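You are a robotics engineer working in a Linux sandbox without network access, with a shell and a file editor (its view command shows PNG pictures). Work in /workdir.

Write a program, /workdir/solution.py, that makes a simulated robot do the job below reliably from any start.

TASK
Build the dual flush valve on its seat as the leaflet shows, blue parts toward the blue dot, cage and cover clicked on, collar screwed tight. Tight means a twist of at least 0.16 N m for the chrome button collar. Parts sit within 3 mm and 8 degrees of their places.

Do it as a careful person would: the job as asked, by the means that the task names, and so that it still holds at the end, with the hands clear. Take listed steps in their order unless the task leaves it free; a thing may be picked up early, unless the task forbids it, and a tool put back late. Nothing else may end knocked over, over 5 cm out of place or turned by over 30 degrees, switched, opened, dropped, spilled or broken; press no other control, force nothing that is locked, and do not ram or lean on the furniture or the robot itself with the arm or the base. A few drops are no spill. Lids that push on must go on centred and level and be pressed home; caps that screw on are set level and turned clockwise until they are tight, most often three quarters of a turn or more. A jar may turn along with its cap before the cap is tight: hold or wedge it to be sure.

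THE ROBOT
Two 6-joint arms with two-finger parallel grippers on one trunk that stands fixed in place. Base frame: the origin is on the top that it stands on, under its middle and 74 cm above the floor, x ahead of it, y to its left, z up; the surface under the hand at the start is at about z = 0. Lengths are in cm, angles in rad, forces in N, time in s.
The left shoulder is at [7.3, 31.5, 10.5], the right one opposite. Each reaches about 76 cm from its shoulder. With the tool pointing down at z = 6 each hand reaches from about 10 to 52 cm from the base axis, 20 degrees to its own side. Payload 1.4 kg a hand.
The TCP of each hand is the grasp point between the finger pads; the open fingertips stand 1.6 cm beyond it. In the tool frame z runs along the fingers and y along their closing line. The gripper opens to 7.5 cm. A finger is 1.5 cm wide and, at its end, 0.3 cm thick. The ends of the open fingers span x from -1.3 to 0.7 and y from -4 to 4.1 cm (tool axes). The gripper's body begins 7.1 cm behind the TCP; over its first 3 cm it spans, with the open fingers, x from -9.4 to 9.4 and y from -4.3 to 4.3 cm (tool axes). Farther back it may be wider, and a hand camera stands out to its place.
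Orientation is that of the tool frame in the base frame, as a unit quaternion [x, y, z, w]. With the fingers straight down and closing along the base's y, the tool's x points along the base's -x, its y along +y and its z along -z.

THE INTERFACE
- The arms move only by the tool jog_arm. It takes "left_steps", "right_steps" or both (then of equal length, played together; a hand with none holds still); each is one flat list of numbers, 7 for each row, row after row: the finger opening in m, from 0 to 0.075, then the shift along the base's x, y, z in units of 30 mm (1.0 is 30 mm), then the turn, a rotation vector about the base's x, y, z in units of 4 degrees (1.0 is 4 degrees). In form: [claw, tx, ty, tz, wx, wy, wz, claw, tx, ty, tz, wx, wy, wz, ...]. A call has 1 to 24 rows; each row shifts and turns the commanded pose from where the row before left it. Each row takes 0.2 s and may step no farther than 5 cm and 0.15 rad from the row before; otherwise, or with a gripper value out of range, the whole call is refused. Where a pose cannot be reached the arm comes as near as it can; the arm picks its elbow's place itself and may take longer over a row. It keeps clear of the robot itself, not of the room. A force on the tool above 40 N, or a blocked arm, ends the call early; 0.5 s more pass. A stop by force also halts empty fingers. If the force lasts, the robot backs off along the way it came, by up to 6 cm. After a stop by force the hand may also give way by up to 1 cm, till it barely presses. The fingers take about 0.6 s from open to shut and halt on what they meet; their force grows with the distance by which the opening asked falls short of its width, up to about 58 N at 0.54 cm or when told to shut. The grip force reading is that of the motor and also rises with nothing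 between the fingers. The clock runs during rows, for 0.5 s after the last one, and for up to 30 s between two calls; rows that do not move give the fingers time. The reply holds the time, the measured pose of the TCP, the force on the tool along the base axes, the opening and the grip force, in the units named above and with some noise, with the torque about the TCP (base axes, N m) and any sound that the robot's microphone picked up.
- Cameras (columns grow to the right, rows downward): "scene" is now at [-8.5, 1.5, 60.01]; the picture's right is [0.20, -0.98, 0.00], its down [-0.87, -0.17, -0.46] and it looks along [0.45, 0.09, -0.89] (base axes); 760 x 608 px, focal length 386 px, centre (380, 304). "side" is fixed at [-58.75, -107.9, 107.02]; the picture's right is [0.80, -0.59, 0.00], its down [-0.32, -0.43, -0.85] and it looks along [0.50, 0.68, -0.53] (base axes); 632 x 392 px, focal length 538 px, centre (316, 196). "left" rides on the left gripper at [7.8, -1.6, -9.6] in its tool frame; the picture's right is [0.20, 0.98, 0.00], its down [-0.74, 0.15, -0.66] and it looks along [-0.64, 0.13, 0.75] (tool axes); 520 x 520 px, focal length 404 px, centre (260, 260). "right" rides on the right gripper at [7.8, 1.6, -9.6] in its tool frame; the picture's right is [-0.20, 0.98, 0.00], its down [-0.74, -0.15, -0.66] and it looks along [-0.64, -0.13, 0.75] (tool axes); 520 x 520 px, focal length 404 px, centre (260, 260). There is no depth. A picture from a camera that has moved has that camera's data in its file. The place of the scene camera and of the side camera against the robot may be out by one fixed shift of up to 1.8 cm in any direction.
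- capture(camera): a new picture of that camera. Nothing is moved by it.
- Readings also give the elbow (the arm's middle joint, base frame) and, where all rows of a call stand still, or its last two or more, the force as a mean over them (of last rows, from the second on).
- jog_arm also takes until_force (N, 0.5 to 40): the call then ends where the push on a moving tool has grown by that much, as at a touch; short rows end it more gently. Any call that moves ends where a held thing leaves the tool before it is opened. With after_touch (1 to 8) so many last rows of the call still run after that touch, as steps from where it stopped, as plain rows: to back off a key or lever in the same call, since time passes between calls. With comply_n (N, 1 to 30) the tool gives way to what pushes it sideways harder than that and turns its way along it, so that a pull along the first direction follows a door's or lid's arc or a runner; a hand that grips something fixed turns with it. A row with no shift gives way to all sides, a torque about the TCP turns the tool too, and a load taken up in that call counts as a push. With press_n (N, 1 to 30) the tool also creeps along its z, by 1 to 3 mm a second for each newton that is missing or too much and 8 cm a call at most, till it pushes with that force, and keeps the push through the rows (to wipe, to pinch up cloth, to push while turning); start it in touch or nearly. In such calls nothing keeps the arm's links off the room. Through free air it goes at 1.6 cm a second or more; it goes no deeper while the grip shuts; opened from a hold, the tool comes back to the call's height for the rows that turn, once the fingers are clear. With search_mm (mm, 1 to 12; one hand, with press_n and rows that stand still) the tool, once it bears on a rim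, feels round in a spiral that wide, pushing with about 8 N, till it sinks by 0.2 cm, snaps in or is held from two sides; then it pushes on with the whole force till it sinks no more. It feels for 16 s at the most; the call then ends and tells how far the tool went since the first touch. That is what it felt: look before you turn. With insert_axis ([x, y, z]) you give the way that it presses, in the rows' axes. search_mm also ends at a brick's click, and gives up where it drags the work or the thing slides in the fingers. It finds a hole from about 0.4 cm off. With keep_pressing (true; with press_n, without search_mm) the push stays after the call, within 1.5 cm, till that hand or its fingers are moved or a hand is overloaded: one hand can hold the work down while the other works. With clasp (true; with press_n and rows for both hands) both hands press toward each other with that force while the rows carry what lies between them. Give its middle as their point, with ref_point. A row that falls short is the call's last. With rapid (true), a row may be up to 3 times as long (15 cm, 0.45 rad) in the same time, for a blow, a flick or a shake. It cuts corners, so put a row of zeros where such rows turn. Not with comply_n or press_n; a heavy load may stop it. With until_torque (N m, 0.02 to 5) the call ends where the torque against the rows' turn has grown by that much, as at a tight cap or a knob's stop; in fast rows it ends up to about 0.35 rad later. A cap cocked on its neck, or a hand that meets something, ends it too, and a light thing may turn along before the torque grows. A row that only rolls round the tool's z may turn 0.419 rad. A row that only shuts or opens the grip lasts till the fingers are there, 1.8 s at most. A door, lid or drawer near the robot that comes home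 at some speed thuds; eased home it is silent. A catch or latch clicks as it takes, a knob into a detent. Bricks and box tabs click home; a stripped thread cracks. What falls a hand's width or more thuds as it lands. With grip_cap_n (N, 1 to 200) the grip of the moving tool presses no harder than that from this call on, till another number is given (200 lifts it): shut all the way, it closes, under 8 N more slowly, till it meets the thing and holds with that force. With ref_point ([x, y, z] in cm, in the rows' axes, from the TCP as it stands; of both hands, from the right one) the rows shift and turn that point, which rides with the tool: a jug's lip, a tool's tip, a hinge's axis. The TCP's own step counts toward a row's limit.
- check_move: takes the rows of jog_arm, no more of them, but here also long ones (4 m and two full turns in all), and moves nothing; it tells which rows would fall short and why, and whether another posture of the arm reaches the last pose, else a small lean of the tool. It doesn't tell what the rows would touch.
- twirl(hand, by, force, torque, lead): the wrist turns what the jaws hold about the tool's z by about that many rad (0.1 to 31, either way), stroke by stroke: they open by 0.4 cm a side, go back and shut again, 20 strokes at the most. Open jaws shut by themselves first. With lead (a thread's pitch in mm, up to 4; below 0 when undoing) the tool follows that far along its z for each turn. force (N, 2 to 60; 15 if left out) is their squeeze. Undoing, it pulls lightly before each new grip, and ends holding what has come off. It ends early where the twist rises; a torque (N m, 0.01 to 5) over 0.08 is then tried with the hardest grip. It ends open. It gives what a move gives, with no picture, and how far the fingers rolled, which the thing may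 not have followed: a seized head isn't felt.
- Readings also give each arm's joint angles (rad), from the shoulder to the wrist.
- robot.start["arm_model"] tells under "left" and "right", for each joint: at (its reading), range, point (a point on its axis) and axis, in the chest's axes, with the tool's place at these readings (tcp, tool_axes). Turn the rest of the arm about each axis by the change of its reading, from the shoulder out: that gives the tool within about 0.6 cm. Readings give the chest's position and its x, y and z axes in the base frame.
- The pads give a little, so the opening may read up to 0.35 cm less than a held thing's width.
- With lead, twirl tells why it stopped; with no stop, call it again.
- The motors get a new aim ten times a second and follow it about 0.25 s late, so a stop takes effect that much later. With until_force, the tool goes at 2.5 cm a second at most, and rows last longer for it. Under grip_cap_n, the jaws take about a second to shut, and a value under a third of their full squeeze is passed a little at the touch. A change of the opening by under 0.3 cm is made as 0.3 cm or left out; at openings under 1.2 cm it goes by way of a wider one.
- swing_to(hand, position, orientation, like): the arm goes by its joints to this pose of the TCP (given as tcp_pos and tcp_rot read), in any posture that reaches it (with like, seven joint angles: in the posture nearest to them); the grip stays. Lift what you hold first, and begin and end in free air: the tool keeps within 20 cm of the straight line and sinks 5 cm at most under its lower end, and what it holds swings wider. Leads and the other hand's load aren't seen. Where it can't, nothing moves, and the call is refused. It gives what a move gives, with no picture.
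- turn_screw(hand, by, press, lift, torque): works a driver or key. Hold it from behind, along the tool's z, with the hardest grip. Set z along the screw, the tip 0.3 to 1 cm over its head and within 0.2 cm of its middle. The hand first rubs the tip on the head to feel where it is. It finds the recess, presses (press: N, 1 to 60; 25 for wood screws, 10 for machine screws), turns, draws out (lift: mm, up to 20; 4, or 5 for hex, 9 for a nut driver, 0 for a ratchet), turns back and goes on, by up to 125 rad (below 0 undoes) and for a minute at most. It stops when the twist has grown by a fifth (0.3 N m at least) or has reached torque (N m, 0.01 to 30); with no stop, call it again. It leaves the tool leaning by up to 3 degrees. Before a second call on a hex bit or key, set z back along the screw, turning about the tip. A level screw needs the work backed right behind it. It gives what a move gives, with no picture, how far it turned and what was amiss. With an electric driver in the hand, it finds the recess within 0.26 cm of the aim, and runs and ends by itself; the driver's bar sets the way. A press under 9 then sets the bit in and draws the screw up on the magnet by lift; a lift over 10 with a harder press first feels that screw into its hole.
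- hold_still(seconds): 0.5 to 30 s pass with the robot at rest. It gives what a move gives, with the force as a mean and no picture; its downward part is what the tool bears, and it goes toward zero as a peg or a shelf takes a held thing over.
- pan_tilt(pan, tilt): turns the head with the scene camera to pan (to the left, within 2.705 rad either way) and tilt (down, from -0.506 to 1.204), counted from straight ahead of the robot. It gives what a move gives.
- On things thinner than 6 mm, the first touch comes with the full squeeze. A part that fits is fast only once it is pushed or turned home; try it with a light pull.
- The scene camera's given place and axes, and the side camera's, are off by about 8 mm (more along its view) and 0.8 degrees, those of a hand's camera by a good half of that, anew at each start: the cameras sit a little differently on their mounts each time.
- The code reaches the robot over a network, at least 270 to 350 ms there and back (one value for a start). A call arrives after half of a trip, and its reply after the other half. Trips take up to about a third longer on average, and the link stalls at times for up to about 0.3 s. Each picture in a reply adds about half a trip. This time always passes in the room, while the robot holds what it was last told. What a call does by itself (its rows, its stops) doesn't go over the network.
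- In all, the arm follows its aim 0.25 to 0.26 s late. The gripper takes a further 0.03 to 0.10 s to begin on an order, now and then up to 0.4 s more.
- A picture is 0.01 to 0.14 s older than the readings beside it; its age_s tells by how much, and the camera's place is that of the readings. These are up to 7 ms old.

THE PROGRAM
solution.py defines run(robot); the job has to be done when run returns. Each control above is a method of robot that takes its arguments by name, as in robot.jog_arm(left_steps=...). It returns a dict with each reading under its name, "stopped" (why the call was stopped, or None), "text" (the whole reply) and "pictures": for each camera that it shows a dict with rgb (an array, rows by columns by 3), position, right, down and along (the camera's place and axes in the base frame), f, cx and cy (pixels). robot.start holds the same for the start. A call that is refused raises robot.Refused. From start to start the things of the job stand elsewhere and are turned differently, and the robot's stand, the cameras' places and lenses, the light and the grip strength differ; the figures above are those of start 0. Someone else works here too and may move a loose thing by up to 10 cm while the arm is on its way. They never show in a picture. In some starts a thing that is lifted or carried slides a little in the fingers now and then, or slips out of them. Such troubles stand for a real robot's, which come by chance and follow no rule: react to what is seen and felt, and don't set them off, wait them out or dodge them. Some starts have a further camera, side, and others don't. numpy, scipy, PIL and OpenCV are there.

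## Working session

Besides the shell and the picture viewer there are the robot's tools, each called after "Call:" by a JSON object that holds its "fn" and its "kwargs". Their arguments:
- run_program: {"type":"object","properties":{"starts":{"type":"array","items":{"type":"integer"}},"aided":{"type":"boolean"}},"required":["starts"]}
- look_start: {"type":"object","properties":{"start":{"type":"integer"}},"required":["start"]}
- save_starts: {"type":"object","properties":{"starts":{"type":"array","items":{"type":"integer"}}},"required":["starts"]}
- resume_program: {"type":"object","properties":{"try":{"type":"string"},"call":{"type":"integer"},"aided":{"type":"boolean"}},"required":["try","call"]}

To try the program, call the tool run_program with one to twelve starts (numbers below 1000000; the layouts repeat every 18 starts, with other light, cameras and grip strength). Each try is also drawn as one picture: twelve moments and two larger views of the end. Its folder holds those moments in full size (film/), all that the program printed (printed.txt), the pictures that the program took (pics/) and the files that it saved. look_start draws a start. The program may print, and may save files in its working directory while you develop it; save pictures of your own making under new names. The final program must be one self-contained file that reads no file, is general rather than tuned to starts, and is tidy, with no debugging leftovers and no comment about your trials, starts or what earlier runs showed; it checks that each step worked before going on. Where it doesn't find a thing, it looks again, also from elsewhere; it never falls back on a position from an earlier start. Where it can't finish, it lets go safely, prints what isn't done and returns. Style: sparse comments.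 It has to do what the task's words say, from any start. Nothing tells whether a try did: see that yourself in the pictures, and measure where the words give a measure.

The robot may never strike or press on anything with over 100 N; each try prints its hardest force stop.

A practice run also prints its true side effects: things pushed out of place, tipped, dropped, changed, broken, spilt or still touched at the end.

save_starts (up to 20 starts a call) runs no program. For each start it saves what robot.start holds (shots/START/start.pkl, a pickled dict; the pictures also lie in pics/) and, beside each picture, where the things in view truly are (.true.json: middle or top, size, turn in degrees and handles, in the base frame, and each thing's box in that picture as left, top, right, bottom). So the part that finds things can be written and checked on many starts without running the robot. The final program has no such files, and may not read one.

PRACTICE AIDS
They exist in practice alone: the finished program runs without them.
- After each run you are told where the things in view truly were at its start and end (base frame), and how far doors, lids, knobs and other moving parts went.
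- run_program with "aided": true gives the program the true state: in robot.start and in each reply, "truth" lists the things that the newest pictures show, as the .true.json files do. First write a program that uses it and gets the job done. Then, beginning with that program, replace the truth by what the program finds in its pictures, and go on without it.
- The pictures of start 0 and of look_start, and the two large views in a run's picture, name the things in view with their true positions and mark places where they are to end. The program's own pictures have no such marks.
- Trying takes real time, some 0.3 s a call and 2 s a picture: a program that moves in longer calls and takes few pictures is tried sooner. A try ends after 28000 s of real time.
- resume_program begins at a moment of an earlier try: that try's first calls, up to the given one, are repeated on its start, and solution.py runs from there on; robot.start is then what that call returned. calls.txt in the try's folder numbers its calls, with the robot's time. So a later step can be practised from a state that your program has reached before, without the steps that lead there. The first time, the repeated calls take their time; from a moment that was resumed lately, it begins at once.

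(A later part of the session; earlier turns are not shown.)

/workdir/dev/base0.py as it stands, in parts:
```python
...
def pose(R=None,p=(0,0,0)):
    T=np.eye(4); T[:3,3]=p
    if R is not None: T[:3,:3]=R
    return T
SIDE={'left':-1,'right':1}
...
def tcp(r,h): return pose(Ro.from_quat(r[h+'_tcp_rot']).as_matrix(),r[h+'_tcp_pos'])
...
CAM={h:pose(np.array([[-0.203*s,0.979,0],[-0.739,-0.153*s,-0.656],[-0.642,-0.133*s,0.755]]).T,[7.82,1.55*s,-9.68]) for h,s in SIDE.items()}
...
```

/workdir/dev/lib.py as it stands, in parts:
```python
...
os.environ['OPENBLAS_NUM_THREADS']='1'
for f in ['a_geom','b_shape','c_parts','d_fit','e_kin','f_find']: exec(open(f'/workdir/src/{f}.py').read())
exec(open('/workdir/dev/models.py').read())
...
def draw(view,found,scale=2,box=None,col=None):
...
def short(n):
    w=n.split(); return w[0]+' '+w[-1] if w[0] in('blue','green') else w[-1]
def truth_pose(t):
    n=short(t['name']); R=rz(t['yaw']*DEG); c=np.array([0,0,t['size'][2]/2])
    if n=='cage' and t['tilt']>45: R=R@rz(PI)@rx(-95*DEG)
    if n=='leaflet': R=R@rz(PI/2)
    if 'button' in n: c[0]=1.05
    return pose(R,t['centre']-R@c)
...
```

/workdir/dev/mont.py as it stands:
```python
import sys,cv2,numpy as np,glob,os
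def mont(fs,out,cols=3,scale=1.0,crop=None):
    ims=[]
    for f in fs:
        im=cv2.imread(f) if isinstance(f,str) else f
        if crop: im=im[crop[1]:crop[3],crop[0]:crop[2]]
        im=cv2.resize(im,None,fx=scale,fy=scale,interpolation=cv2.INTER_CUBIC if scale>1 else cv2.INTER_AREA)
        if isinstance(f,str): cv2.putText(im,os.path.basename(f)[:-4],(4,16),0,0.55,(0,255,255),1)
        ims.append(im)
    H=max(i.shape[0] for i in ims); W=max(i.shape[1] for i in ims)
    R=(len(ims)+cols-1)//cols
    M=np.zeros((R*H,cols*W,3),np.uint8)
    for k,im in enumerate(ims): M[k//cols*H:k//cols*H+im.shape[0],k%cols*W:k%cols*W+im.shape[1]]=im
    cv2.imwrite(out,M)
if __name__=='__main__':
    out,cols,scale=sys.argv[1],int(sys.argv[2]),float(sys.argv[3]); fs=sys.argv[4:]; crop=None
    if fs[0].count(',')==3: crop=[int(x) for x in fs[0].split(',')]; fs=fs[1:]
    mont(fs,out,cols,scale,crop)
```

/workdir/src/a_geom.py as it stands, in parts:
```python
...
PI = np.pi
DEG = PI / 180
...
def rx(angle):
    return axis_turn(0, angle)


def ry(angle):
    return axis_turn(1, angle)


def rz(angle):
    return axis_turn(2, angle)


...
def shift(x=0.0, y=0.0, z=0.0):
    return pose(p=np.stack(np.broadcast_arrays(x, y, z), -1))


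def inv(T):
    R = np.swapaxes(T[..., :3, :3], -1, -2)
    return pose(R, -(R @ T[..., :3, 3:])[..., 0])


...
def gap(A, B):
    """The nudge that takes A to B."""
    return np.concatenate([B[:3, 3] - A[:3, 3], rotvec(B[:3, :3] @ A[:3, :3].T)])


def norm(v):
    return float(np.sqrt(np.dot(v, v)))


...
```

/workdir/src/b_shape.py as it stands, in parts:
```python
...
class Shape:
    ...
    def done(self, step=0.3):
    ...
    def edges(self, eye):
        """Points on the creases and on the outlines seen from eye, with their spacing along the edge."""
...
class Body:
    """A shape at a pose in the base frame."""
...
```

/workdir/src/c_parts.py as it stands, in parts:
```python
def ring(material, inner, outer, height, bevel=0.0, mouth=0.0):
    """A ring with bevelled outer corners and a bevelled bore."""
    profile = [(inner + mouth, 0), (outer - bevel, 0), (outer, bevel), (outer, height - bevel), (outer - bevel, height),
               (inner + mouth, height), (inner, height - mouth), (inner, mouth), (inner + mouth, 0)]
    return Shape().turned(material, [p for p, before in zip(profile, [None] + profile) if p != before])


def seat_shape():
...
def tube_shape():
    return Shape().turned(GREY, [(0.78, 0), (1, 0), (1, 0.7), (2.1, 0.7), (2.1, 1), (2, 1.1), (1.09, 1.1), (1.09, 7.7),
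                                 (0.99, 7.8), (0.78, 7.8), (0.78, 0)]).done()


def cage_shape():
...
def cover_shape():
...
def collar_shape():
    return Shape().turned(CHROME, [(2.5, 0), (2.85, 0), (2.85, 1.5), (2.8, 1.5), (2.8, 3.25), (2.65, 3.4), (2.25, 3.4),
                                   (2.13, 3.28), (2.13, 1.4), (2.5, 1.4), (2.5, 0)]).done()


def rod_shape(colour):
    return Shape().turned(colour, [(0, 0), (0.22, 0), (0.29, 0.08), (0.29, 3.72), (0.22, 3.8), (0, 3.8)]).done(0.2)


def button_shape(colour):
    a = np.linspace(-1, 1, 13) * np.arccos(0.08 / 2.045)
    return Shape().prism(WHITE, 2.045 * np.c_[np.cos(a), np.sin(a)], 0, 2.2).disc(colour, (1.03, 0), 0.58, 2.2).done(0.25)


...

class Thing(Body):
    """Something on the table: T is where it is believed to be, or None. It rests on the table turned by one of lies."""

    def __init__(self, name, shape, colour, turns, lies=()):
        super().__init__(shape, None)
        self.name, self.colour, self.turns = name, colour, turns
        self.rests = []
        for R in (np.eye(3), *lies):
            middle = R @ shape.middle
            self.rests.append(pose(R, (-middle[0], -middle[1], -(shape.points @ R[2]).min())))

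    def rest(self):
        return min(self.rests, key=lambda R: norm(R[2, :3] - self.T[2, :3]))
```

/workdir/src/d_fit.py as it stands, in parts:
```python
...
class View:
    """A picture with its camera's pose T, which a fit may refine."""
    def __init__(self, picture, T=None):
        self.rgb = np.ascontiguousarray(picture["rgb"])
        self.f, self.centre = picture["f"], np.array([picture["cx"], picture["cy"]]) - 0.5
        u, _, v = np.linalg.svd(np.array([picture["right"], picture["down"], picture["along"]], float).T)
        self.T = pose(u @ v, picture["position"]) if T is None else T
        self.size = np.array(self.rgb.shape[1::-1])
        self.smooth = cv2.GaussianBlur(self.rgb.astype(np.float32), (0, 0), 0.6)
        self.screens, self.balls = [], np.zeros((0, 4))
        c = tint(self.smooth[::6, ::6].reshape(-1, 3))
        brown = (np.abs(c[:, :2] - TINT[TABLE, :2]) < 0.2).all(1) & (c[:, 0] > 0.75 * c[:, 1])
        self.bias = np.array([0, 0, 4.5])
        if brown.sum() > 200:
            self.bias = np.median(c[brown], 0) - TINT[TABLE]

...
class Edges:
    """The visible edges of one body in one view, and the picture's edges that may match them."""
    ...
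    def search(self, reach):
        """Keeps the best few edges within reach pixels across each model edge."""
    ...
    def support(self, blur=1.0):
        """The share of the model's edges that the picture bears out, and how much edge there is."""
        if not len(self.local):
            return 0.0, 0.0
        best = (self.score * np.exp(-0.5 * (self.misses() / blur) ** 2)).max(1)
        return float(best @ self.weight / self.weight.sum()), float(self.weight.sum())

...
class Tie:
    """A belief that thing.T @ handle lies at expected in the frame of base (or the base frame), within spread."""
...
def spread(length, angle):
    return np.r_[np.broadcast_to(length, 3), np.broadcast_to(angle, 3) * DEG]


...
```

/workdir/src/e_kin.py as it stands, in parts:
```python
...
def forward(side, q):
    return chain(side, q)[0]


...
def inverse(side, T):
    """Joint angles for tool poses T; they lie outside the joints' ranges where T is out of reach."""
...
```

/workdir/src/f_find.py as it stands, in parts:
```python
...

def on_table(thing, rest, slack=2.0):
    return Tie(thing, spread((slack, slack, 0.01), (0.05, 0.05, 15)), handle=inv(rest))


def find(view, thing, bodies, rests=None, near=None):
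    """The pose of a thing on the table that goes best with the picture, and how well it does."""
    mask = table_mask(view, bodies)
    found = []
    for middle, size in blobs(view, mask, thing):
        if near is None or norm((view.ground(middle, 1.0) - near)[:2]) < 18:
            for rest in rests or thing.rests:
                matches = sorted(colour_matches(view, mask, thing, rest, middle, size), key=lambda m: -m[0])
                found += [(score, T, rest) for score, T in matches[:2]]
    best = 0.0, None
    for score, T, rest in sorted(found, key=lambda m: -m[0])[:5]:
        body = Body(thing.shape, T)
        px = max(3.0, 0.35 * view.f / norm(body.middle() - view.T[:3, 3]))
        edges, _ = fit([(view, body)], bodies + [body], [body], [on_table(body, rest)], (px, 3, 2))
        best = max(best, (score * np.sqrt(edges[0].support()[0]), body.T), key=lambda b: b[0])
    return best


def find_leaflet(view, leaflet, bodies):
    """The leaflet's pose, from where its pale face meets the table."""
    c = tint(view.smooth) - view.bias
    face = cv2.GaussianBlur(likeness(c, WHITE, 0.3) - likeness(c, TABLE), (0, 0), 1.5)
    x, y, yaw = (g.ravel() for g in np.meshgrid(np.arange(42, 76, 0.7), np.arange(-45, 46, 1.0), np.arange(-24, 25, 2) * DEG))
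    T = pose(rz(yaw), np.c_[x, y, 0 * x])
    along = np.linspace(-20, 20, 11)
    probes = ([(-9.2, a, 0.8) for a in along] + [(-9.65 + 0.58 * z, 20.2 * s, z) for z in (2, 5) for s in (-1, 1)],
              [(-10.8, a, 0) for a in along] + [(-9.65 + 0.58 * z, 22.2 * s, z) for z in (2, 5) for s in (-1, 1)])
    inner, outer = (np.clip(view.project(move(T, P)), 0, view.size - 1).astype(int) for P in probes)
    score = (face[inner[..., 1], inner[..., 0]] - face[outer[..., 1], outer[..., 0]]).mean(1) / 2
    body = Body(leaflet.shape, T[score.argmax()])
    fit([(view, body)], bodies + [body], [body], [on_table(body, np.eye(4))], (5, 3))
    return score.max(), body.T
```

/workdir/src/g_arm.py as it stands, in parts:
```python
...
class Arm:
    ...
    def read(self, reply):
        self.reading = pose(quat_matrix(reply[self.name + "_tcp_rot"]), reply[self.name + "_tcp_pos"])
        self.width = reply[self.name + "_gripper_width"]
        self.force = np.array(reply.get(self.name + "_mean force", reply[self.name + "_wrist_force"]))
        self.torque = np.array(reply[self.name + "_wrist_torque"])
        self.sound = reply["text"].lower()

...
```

View /workdir/v/a.png

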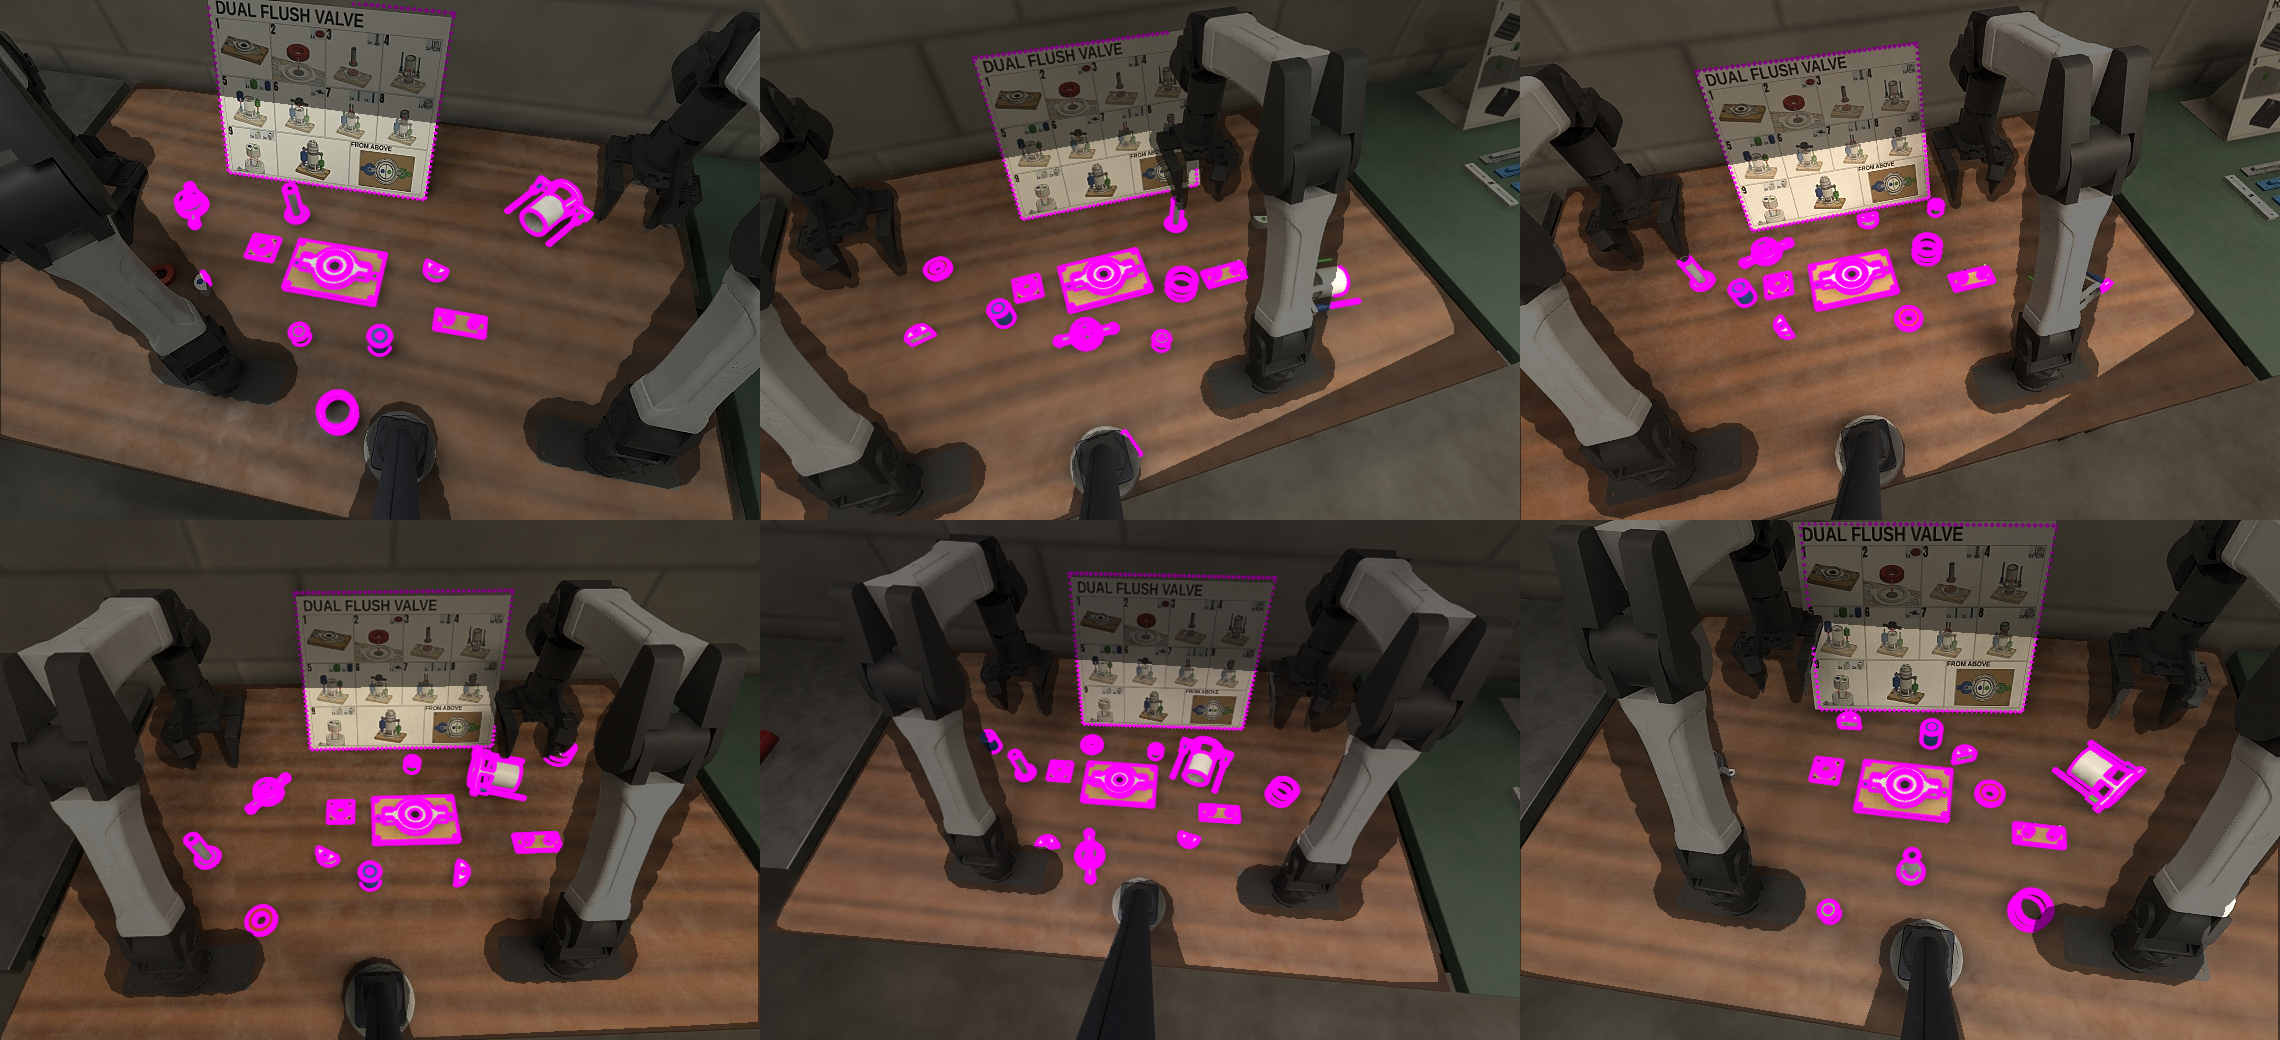

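```bash
cd /workdir && python3 - <<'EOF'
p='src/c_parts.py'; s=open(p).read()
i=s.index("class Thing(Body):")
s=s[:i]+'''class Thing(Body):
    """Something on the table; T is where it is believed to be, give or take doubt, or None.

    turns: how many turns about its axis look alike (0: all). lies: how else than upright it may rest.
    """

    def __init__(self, name, shape, colour, turns, lies=()):
        super().__init__(shape, None)
        self.name, self.colour, self.turns, self.doubt = name, colour, turns, 0.0
        self.rests = []
        for R in (np.eye(3), *lies):
            middle = R @ shape.middle
            self.rests.append(pose(R, (-middle[0], -middle[1], -(shape.points @ R[2]).min())))

    def rest(self):
        return min(self.rests, key=lambda R: norm(R[2, :3] - self.T[2, :3]))

    def alike(self):
        """The turns about its axis that leave it looking the same."""
        return pose(rz(np.arange(self.turns or 24) * 2 * PI / (self.turns or 24)))


class Part(Thing):
    """A part of the valve.

    It belongs at goal in the frame of base, and may touch from entry above there. The jaws take it across width,
    at one of the heights holds, with the force squeeze; it clicks or seats under the force push.
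    """

    def __init__(self, name, shape, colour, turns, lies, base, goal, entry, width, holds, squeeze, push=0.0):
        super().__init__(name, shape, colour, turns, lies)
        self.base, self.goal, self.entry, self.push = base, goal, entry, push
        self.width, self.holds, self.squeeze = width, holds, squeeze
        self.fitted = False

    def home(self):
        return self.base.T @ self.goal


def valve_parts(seat):
    """The parts in the leaflet's order; the seat's x axis points to the blue dot."""
    side, over = [rx(PI / 2)], [rx(PI)]
    washer = Part("washer", ring(RED, 1.1, 2.4, 1.0, 0.1, 0.1).done(), RED, 0, [], seat, shift(z=2.4), 0.55, 4.8, [0.8], 6)
    tube = Part("lift tube", tube_shape(), GREY, 0, [rx(98.5 * DEG)], washer, shift(z=0.3), 0.7, 2.18, [6.6, 4.0], 20)
    cage = Part("cage", cage_shape(), WHITE, 1, [rx(-95 * DEG), rx(95 * DEG)], seat, shift(z=2.4), 8.1, 5.6, [7.8, 6.8, 5.4],
                45, 22)
    floats = [Part(f"{name} float", ring(colour, 0.34, r, h, 0.2, 0.15).done(0.25), colour, 0, side, cage, shift(x, 0, 2.96),
                   7.44, 2 * r, [h - 0.9, h / 2], 15) for name, colour, r, h, x in (("blue", BLUE, 1.8, 4.2, 5), ("green", GREEN, 1.5, 2.6, -5))]
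    cover = Part("cover", cover_shape(), GREY, 2, over, cage, shift(z=8.8), 1.6, 4.8, [1.7], 45, 22)
    colours = (("blue", BLUE, 0), ("green", GREEN, PI))
    rods = [Part(f"{name} push rod", rod_shape(colour), colour, 0, side, cover, pose(rz(yaw)) @ shift(1, 0, -0.7), 3.1, 0.58,
                 [3.1, 1.9], 15) for name, colour, yaw in colours]
    collar = Part("collar", collar_shape(), CHROME, 0, side + over, cover, shift(z=0.9), 2.2, 5.6, [2.4], 25)
    buttons = [Part(f"{name} button", button_shape(colour), WHITE, 1, over + [ry(PI / 2), ry(-PI / 2)], cover,
                    pose(rz(yaw), (0, 0, 3.1)), 1.2, 1.97, [1.75], 15) for name, colour, yaw in colours]
    return [washer, tube, cage, *floats, cover, *rods, collar, *buttons]
'''
open(p,'w').write(s)
p='dev/lib.py'; s=open(p).read()
s=s.replace("for f in ['a_geom','b_shape','c_parts','d_fit','e_kin','f_find']: exec(open(f'/workdir/src/{f}.py').read())","for f in sorted(glob.glob('/workdir/src/*.py')): exec(compile(open(f).read(),f,'exec'))")
open(p,'w').write(s)
EOF
cd dev && cat > t17.py <<'EOF'
from lib import *
import base0 as B
seat=Thing('seat',seat_shape(),WOOD,1); P={short(p.name):p for p in valve_parts(seat)}
MOUNT={'left':np.array([.3,.15,-.1,.01,.008,.005]),'right':np.array([.1,-.8,1,.015,0,.005])}
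ims=[]
for r in ['005_start10','005_start13']:
  for s in pickle.load(open(f'../runs/{r}/shots.pkl','rb'))[::2]:
    n=short(s['tag']); h=s['cam']
    if n not in P or 'rod' in n or h=='scene': continue
    t=[t for t in s['truth'] if t['name']==s['tag']]
    if not t: continue
    T=truth_pose(t[0]); tool=forward(SIDE[h],inverse(SIDE[h],B.tcp(s['state'],h))+ZERO_ERROR[h])
    v=View(s['pic'],tool@B.CAM[h]); v.screens=[(FINGERS[k],inv(B.CAM[h])@shift(y=k*3.75)) for k in (-1,1)]
    t0=time.time(); th=P[n]; th.T=T; sc,F=find(v,th,[],[th.rest()],near=T[:3,3]); dt=time.time()-t0
    other=''
    if 'button' in n:
        o=P[('green' if 'blue' in n else 'blue')+' button']; other='other %.2f'%find(v,o,[],o.rests[:1],near=T[:3,3])[0]
    print(r[-2:],h,n,'%.2f'%sc,None if F is None else gap(T,F)[[0,1,5]]*[1,1,57*(th.turns>0)],'d=%.0f %.1fs'%(norm(T[:3,3]-v.T[:3,3]),dt),other,v.bias)
    if F is not None and sc<0.5:
        b=Body(th.shape,F); e=Edges(v,b,[b]); e.search(2); ims.append(draw(v,[e],1,(0,0,520,400)))
if ims: mont(ims[:12],'../v/a.png',4)
EOF
python3 t17.py
```

```text
10 left tube 0.42 [ 1.3  -0.67 -0.  ] d=23 0.1s  [-0.11 -0.08  4.62]
10 left tube 0.51 [ 0.87  0.58 -0.  ] d=23 0.1s  [-0.05 -0.02  4.48]
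10 left blue button 0.71 [-0.28  0.82 -3.88] d=20 0.2s other 0.34 [-0.06 -0.03  4.49]
10 left blue button 0.33 [ 5.05  3.75 -2.17] d=16 0.2s other 0.32 [-0.06 -0.03  4.4 ]
10 left blue button 0.63 [ 0.84  0.37 -4.71] d=23 0.2s other 0.40 [-0.08 -0.05  4.33]
10 left blue button 0.44 [ 0.37  0.94 -5.97] d=22 0.1s other 0.31 [-0.07 -0.03  4.37]
10 left cover 0.47 [ 0.74  0.99 -4.11] d=19 0.1s  [-0.08 -0.05  4.48]
10 left cover 0.46 [-0.26  1.12 -4.38] d=18 0.1s  [-0.05 -0.01  4.45]
10 left cover 0.49 [-0.67  0.73 -5.  ] d=19 0.1s  [-0.05 -0.02  4.4 ]
10 left washer 0.42 [ 1.01  0.73 -0.  ] d=16 0.0s  [-0.06 -0.04  4.42]
10 left washer 0.53 [-0.25  0.87 -0.  ] d=16 0.0s  [-0.06 -0.03  4.4 ]
10 left washer 0.54 [ 1.45 -0.03 -0.  ] d=17 0.0s  [-0.09 -0.07  4.46]
10 left washer 0.45 [ 1.26  0.43 -0.  ] d=18 0.0s  [-0.06 -0.03  4.33]
10 left blue float 0.18 [0.44 1.12 0.  ] d=18 0.0s  [-0.06 -0.03  4.41]
10 left blue float 0.39 [-0.73  0.75  0.  ] d=17 0.0s  [-0.05 -0.02  4.47]
10 left blue float 0.35 [0.26 1.29 0.  ] d=19 0.0s  [-0.06 -0.03  4.5 ]
10 right green float 0.73 [ 0.01 -0.03  0.  ] d=18 0.0s  [-0.1  -0.09  4.59]
10 right green float 0.80 [ 0.57 -0.11  0.  ] d=17 0.0s  [-0.07 -0.05  4.57]
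10 right green float 0.84 [0.79 0.45 0.  ] d=18 0.1s  [-0.07 -0.05  4.55]
10 right cage 0.46 [ 0.9  -0.07  4.51] d=22 0.3s  [-0.07 -0.06  4.39]
10 right cage 0.44 [1.04 0.28 4.71] d=21 0.3s  [-0.07 -0.05  4.47]
10 right cage 0.44 [ 0.36 -0.39  4.99] d=21 0.2s  [-0.11 -0.1   4.57]
10 right collar 0.41 [ 0.86 -0.34  0.  ] d=18 0.1s  [-0.09 -0.07  4.47]
10 right collar 0.39 [0.78 0.11 0.  ] d=18 0.1s  [-0.08 -0.06  4.43]
10 right collar 0.44 [ 0.66 -0.65  0.  ] d=18 0.1s  [-0.07 -0.05  4.35]
10 right collar 0.44 [ 0.76 -0.04  0.  ] d=18 0.1s  [-0.07 -0.05  4.47]
10 right green button 0.82 [ 0.55 -0.45  5.26] d=16 0.2s other 0.38 [-0.08 -0.07  4.53]
10 right green button 0.66 [0.54 0.05 4.43] d=17 0.2s other 0.29 [-0.09 -0.07  4.52]
10 right green button 0.75 [ 0.45 -0.7   6.61] d=17 0.3s other 0.30 [-0.08 -0.06  4.58]
10 right green button 0.60 [ 0.75 -0.14  4.13] d=17 0.1s other 0.38 [-0.07 -0.05  4.46]
13 left tube 0.38 [ 0.11  0.04 -0.  ] d=23 0.1s  [0.03 0.06 4.6 ]
13 left tube 0.33 [0.31 0.31 0.  ] d=23 0.1s  [0.03 0.05 4.6 ]
13 left tube 0.29 [-0.15  0.06  0.  ] d=23 0.1s  [-0.02  0.02  4.57]
13 left blue button 0.42 [ 0.18  0.48 -0.39] d=18 0.1s other 0.18 [-0.1   0.01  4.6 ]
13 left blue button 0.37 [  0.19   0.22 -12.58] d=16 0.2s other 0.34 [0.02 0.05 4.62]
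13 left blue button 0.33 [ 0.17 -0.23 -5.11] d=18 0.1s other 0.21 [-0.07  0.01  4.68]
13 left blue button 0.39 [ 0.22  0.01 -9.96] d=19 0.2s other 0.31 [0.   0.05 4.43]
13 left cover 0.36 [-0.03  0.16  0.24] d=19 0.2s  [0.03 0.06 4.62]
13 left cover 0.34 [ 0.24 -0.08 -1.16] d=18 0.2s  [0.05 0.08 4.55]
13 left cover 0.35 [ 0.03 -0.   -1.97] d=19 0.1s  [0.04 0.07 4.62]
13 left washer 0.21 [ 0.2  -0.02 -0.  ] d=16 0.0s  [0.02 0.05 4.6 ]
13 left washer 0.22 [ 0.34  0.15 -0.  ] d=16 0.0s  [0.03 0.05 4.53]
13 left washer 0.26 [ 0.05 -0.3  -0.  ] d=17 0.0s  [-0.03  0.01  4.57]
13 left blue float 0.22 [ 0.57  0.27 -0.  ] d=19 0.0s  [-0.05  0.01  4.58]
13 right green float 0.72 [-0.48 -0.8  -0.  ] d=18 0.0s  [-0.03  0.04  4.49]
13 right green float 0.42 [-1.33 -0.89 -0.  ] d=18 0.0s  [-0.01  0.07  4.4 ]
13 right cage 0.26 [ 1.04 -2.49 -3.61] d=25 0.4s  [-0.04  0.01  4.59]
13 right cage 0.24 [ 1.3  -2.54 -3.65] d=24 0.3s  [-0.05 -0.    4.66]
13 right collar 0.29 [ 0.21 -0.59 -0.  ] d=18 0.1s  [-0.03  0.03  4.54]
13 right collar 0.30 [ 0.3  -0.62 -0.  ] d=18 0.1s  [-0.03  0.03  4.48]
13 right collar 0.38 [-0.51 -0.23 -0.  ] d=18 0.1s  [-0.04  0.02  4.51]
13 right collar 0.27 [-1.21 -0.08 -0.  ] d=18 0.1s  [-0.02  0.05  4.55]
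```

```bash
cd /workdir && python3 - <<'EOF'
p='src/f_find.py'; s=open(p).read()
s=s.replace('''def on_table(thing, rest, slack=2.0):
    return Tie(thing, spread((slack, slack, 0.01), (0.05, 0.05, 15)), handle=inv(rest))
''','''def on_table(thing, rest, view):
    """The belief that the thing rests on the table, which a hand's camera may see a little too high or aslant."""
    give = 0.01 if view.arm is None else 0.4
    return Tie(thing, spread((2, 2, give), (2 * give, 2 * give, 15)), handle=inv(rest))
''')
s=s.replace("[on_table(body, rest)], (px, 3, 2))","[on_table(body, rest, view)], (px, px / 2 + 1.5, 2))")
s=s.replace("[on_table(body, np.eye(4))]","[on_table(body, np.eye(4), view)]")
s=s.replace("        best = max(best, (score * np.sqrt","        if DBG: print('   ',round(float(score),2),round(edges[0].support()[0],2))\n        best = max(best, (score * np.sqrt")
open(p,'w').write(s)
p='src/d_fit.py'; s=open(p).read()
s=s.replace("self.screens, self.balls = [], np.zeros((0, 4))","self.screens, self.balls, self.arm = [], np.zeros((0, 4)), None")
open(p,'w').write(s)
EOF
cd dev && echo "DBG=False" >> lib.py && sed -i 's/^    t0=time.time(); th=P/    v.arm=1; lib.DBG=True; t0=time.time(); th=P/; s/^from lib import \*/from lib import *; import lib/' t17.py && python3 t17.py | awk '/^    /{if(!a)a=$0; next}{print $0, "|", a; a=""}'
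```

```text
10 left tube 0.54 [ 1.33 -0.47 -0.  ] d=23 0.1s  [-0.11 -0.08  4.62] |     0.66 0.67
10 left tube 0.69 [ 0.26  0.67 -0.  ] d=23 0.0s  [-0.05 -0.02  4.48] |     0.8 0.75
10 left blue button 0.82 [-0.48  1.16 -4.04] d=20 0.2s other 0.36 [-0.06 -0.03  4.49] |     0.87 0.89
10 left blue button 0.33 [ 5.04  3.76 -2.47] d=16 0.2s other 0.33 [-0.06 -0.03  4.4 ] |     0.57 0.33
10 left blue button 0.67 [ 0.67  0.75 -3.7 ] d=23 0.2s other 0.43 [-0.08 -0.05  4.33] |     0.72 0.87
10 left blue button 0.45 [ 0.42  0.91 -5.05] d=22 0.1s other 0.43 [-0.07 -0.03  4.37] |     0.53 0.74
10 left cover 0.61 [ 0.65  1.08 -4.11] d=19 0.1s  [-0.08 -0.05  4.48] |     0.76 0.63
10 left cover 0.57 [-0.34  1.1  -4.09] d=18 0.1s  [-0.05 -0.01  4.45] |     0.68 0.69
10 left cover 0.64 [-0.8   0.56 -3.44] d=19 0.1s  [-0.05 -0.02  4.4 ] |     0.75 0.71
10 left washer 0.58 [ 0.93  0.76 -0.  ] d=16 0.0s  [-0.06 -0.04  4.42] |     0.93 0.39
10 left washer 0.51 [-0.27  0.85 -0.  ] d=16 0.0s  [-0.06 -0.03  4.4 ] |     0.92 0.31
10 left washer 0.77 [ 1.35  0.3  -0.  ] d=17 0.0s  [-0.09 -0.07  4.46] |     0.85 0.82
10 left washer 0.76 [ 0.77  0.78 -0.  ] d=18 0.0s  [-0.06 -0.03  4.33] |     0.83 0.83
10 left blue float 0.56 [0.33 1.09 0.  ] d=18 0.0s  [-0.06 -0.03  4.41] |     0.67 0.68
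10 left blue float 0.44 [-0.68  0.73  0.  ] d=17 0.0s  [-0.05 -0.02  4.47] |     0.68 0.41
10 left blue float 0.44 [0.17 1.2  0.  ] d=19 0.0s  [-0.06 -0.03  4.5 ] |     0.6 0.54
10 right green float 0.75 [-0.02  0.    0.  ] d=18 0.0s  [-0.1  -0.09  4.59] |     0.82 0.85
10 right green float 0.83 [ 0.65 -0.14  0.  ] d=17 0.0s  [-0.07 -0.05  4.57] |     0.89 0.85
10 right green float 0.85 [0.81 0.48 0.  ] d=18 0.1s  [-0.07 -0.05  4.55] |     0.91 0.87
10 right cage 0.54 [ 0.97 -0.05  5.03] d=22 0.3s  [-0.07 -0.06  4.39] |     0.58 0.88
10 right cage 0.49 [1.07 0.33 4.81] d=21 0.3s  [-0.07 -0.05  4.47] |     0.54 0.82
10 right cage 0.50 [ 0.39 -0.33  5.14] d=21 0.2s  [-0.11 -0.1   4.57] |     0.55 0.84
10 right collar 0.42 [ 0.63 -0.4  -0.  ] d=18 0.1s  [-0.09 -0.07  4.47] |     0.64 0.27
10 right collar 0.40 [ 0.64 -0.06 -0.  ] d=18 0.1s  [-0.08 -0.06  4.43] |     0.6 0.35
10 right collar 0.53 [ 0.86 -0.76  0.  ] d=18 0.1s  [-0.07 -0.05  4.35] |     0.71 0.55
10 right collar 0.51 [1.29 0.23 0.  ] d=18 0.1s  [-0.07 -0.05  4.47] |     0.69 0.54
10 right green button 0.88 [ 0.55 -0.42  5.29] d=16 0.2s other 0.41 [-0.08 -0.07  4.53] |     0.92 0.93
10 right green button 0.80 [0.52 0.13 5.7 ] d=17 0.3s other 0.29 [-0.09 -0.07  4.52] |     0.85 0.89
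10 right green button 0.82 [ 0.59 -0.84  5.41] d=17 0.3s other 0.29 [-0.08 -0.06  4.58] |     0.87 0.89
10 right green button 0.83 [ 1.28 -0.07  7.55] d=17 0.1s other 0.50 [-0.07 -0.05  4.46] |     0.87 0.9
13 left tube 0.69 [-0.36  0.51 -0.  ] d=23 0.1s  [0.03 0.06 4.6 ] |     0.82 0.71
13 left tube 0.66 [-0.34  0.08 -0.  ] d=23 0.1s  [0.03 0.05 4.6 ] |     0.79 0.69
13 left tube 0.41 [-0.05  1.06 -0.  ] d=23 0.1s  [-0.02  0.02  4.57] |     0.55 0.12
13 left blue button 0.57 [-0.45  0.26 -0.63] d=18 0.1s other 0.29 [-0.1   0.01  4.6 ] |     0.68 0.69
13 left blue button 0.60 [ 0.01 -0.2  -0.66] d=16 0.2s other 0.34 [0.02 0.05 4.62] |     0.68 0.78
13 left blue button 0.48 [-0.31  0.65 -0.89] d=18 0.1s other 0.29 [-0.07  0.01  4.68] |     0.57 0.69
13 left blue button 0.54 [-0.49  0.26 -1.38] d=19 0.1s other 0.42 [0.   0.05 4.43] |     0.63 0.73
13 left cover 0.61 [-0.25  0.39 -1.84] d=19 0.2s  [0.03 0.06 4.62] |     0.8 0.59
13 left cover 0.58 [-0.55 -0.05 -1.25] d=18 0.2s  [0.05 0.08 4.55] |     0.73 0.64
13 left cover 0.58 [-0.38 -0.41 -1.73] d=19 0.1s  [0.04 0.07 4.62] |     0.73 0.65
13 left washer 0.24 [ 0.14  0.04 -0.  ] d=16 0.0s  [0.02 0.05 4.6 ] |     0.83 0.08
13 left washer 0.23 [ 0.3   0.06 -0.  ] d=16 0.0s  [0.03 0.05 4.53] |     0.82 0.08
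13 left washer 0.72 [ 0.29  0.74 -0.  ] d=17 0.0s  [-0.03  0.01  4.57] |     0.79 0.85
13 left blue float 0.45 [-0.61  0.01 -0.  ] d=19 0.0s  [-0.05  0.01  4.58] |     0.63 0.51
13 right green float 0.85 [-0.58 -0.79 -0.  ] d=18 0.0s  [-0.03  0.04  4.49] |     0.92 0.86
13 right green float 0.73 [-0.37 -0.77 -0.  ] d=18 0.0s  [-0.01  0.07  4.4 ] |     0.79 0.84
13 right cage 0.28 [ 1.06 -2.57 -2.77] d=25 0.4s  [-0.04  0.01  4.59] |     0.53 0.27
13 right cage 0.36 [ 1.35 -2.89  0.04] d=24 0.3s  [-0.05 -0.    4.66] |     0.5 0.52
13 right collar 0.29 [ 0.15 -0.51 -0.  ] d=18 0.1s  [-0.03  0.03  4.54] |     0.62 0.04
13 right collar 0.27 [ 0.31 -0.63 -0.  ] d=18 0.1s  [-0.03  0.03  4.48] |     0.6 0.2
13 right collar 0.50 [-0.58 -0.26 -0.  ] d=18 0.1s  [-0.04  0.02  4.51] |     0.7 0.51
13 right collar 0.54 [-0.42 -0.15 -0.  ] d=18 0.1s  [-0.02  0.05  4.55] |     0.73 0.56
```

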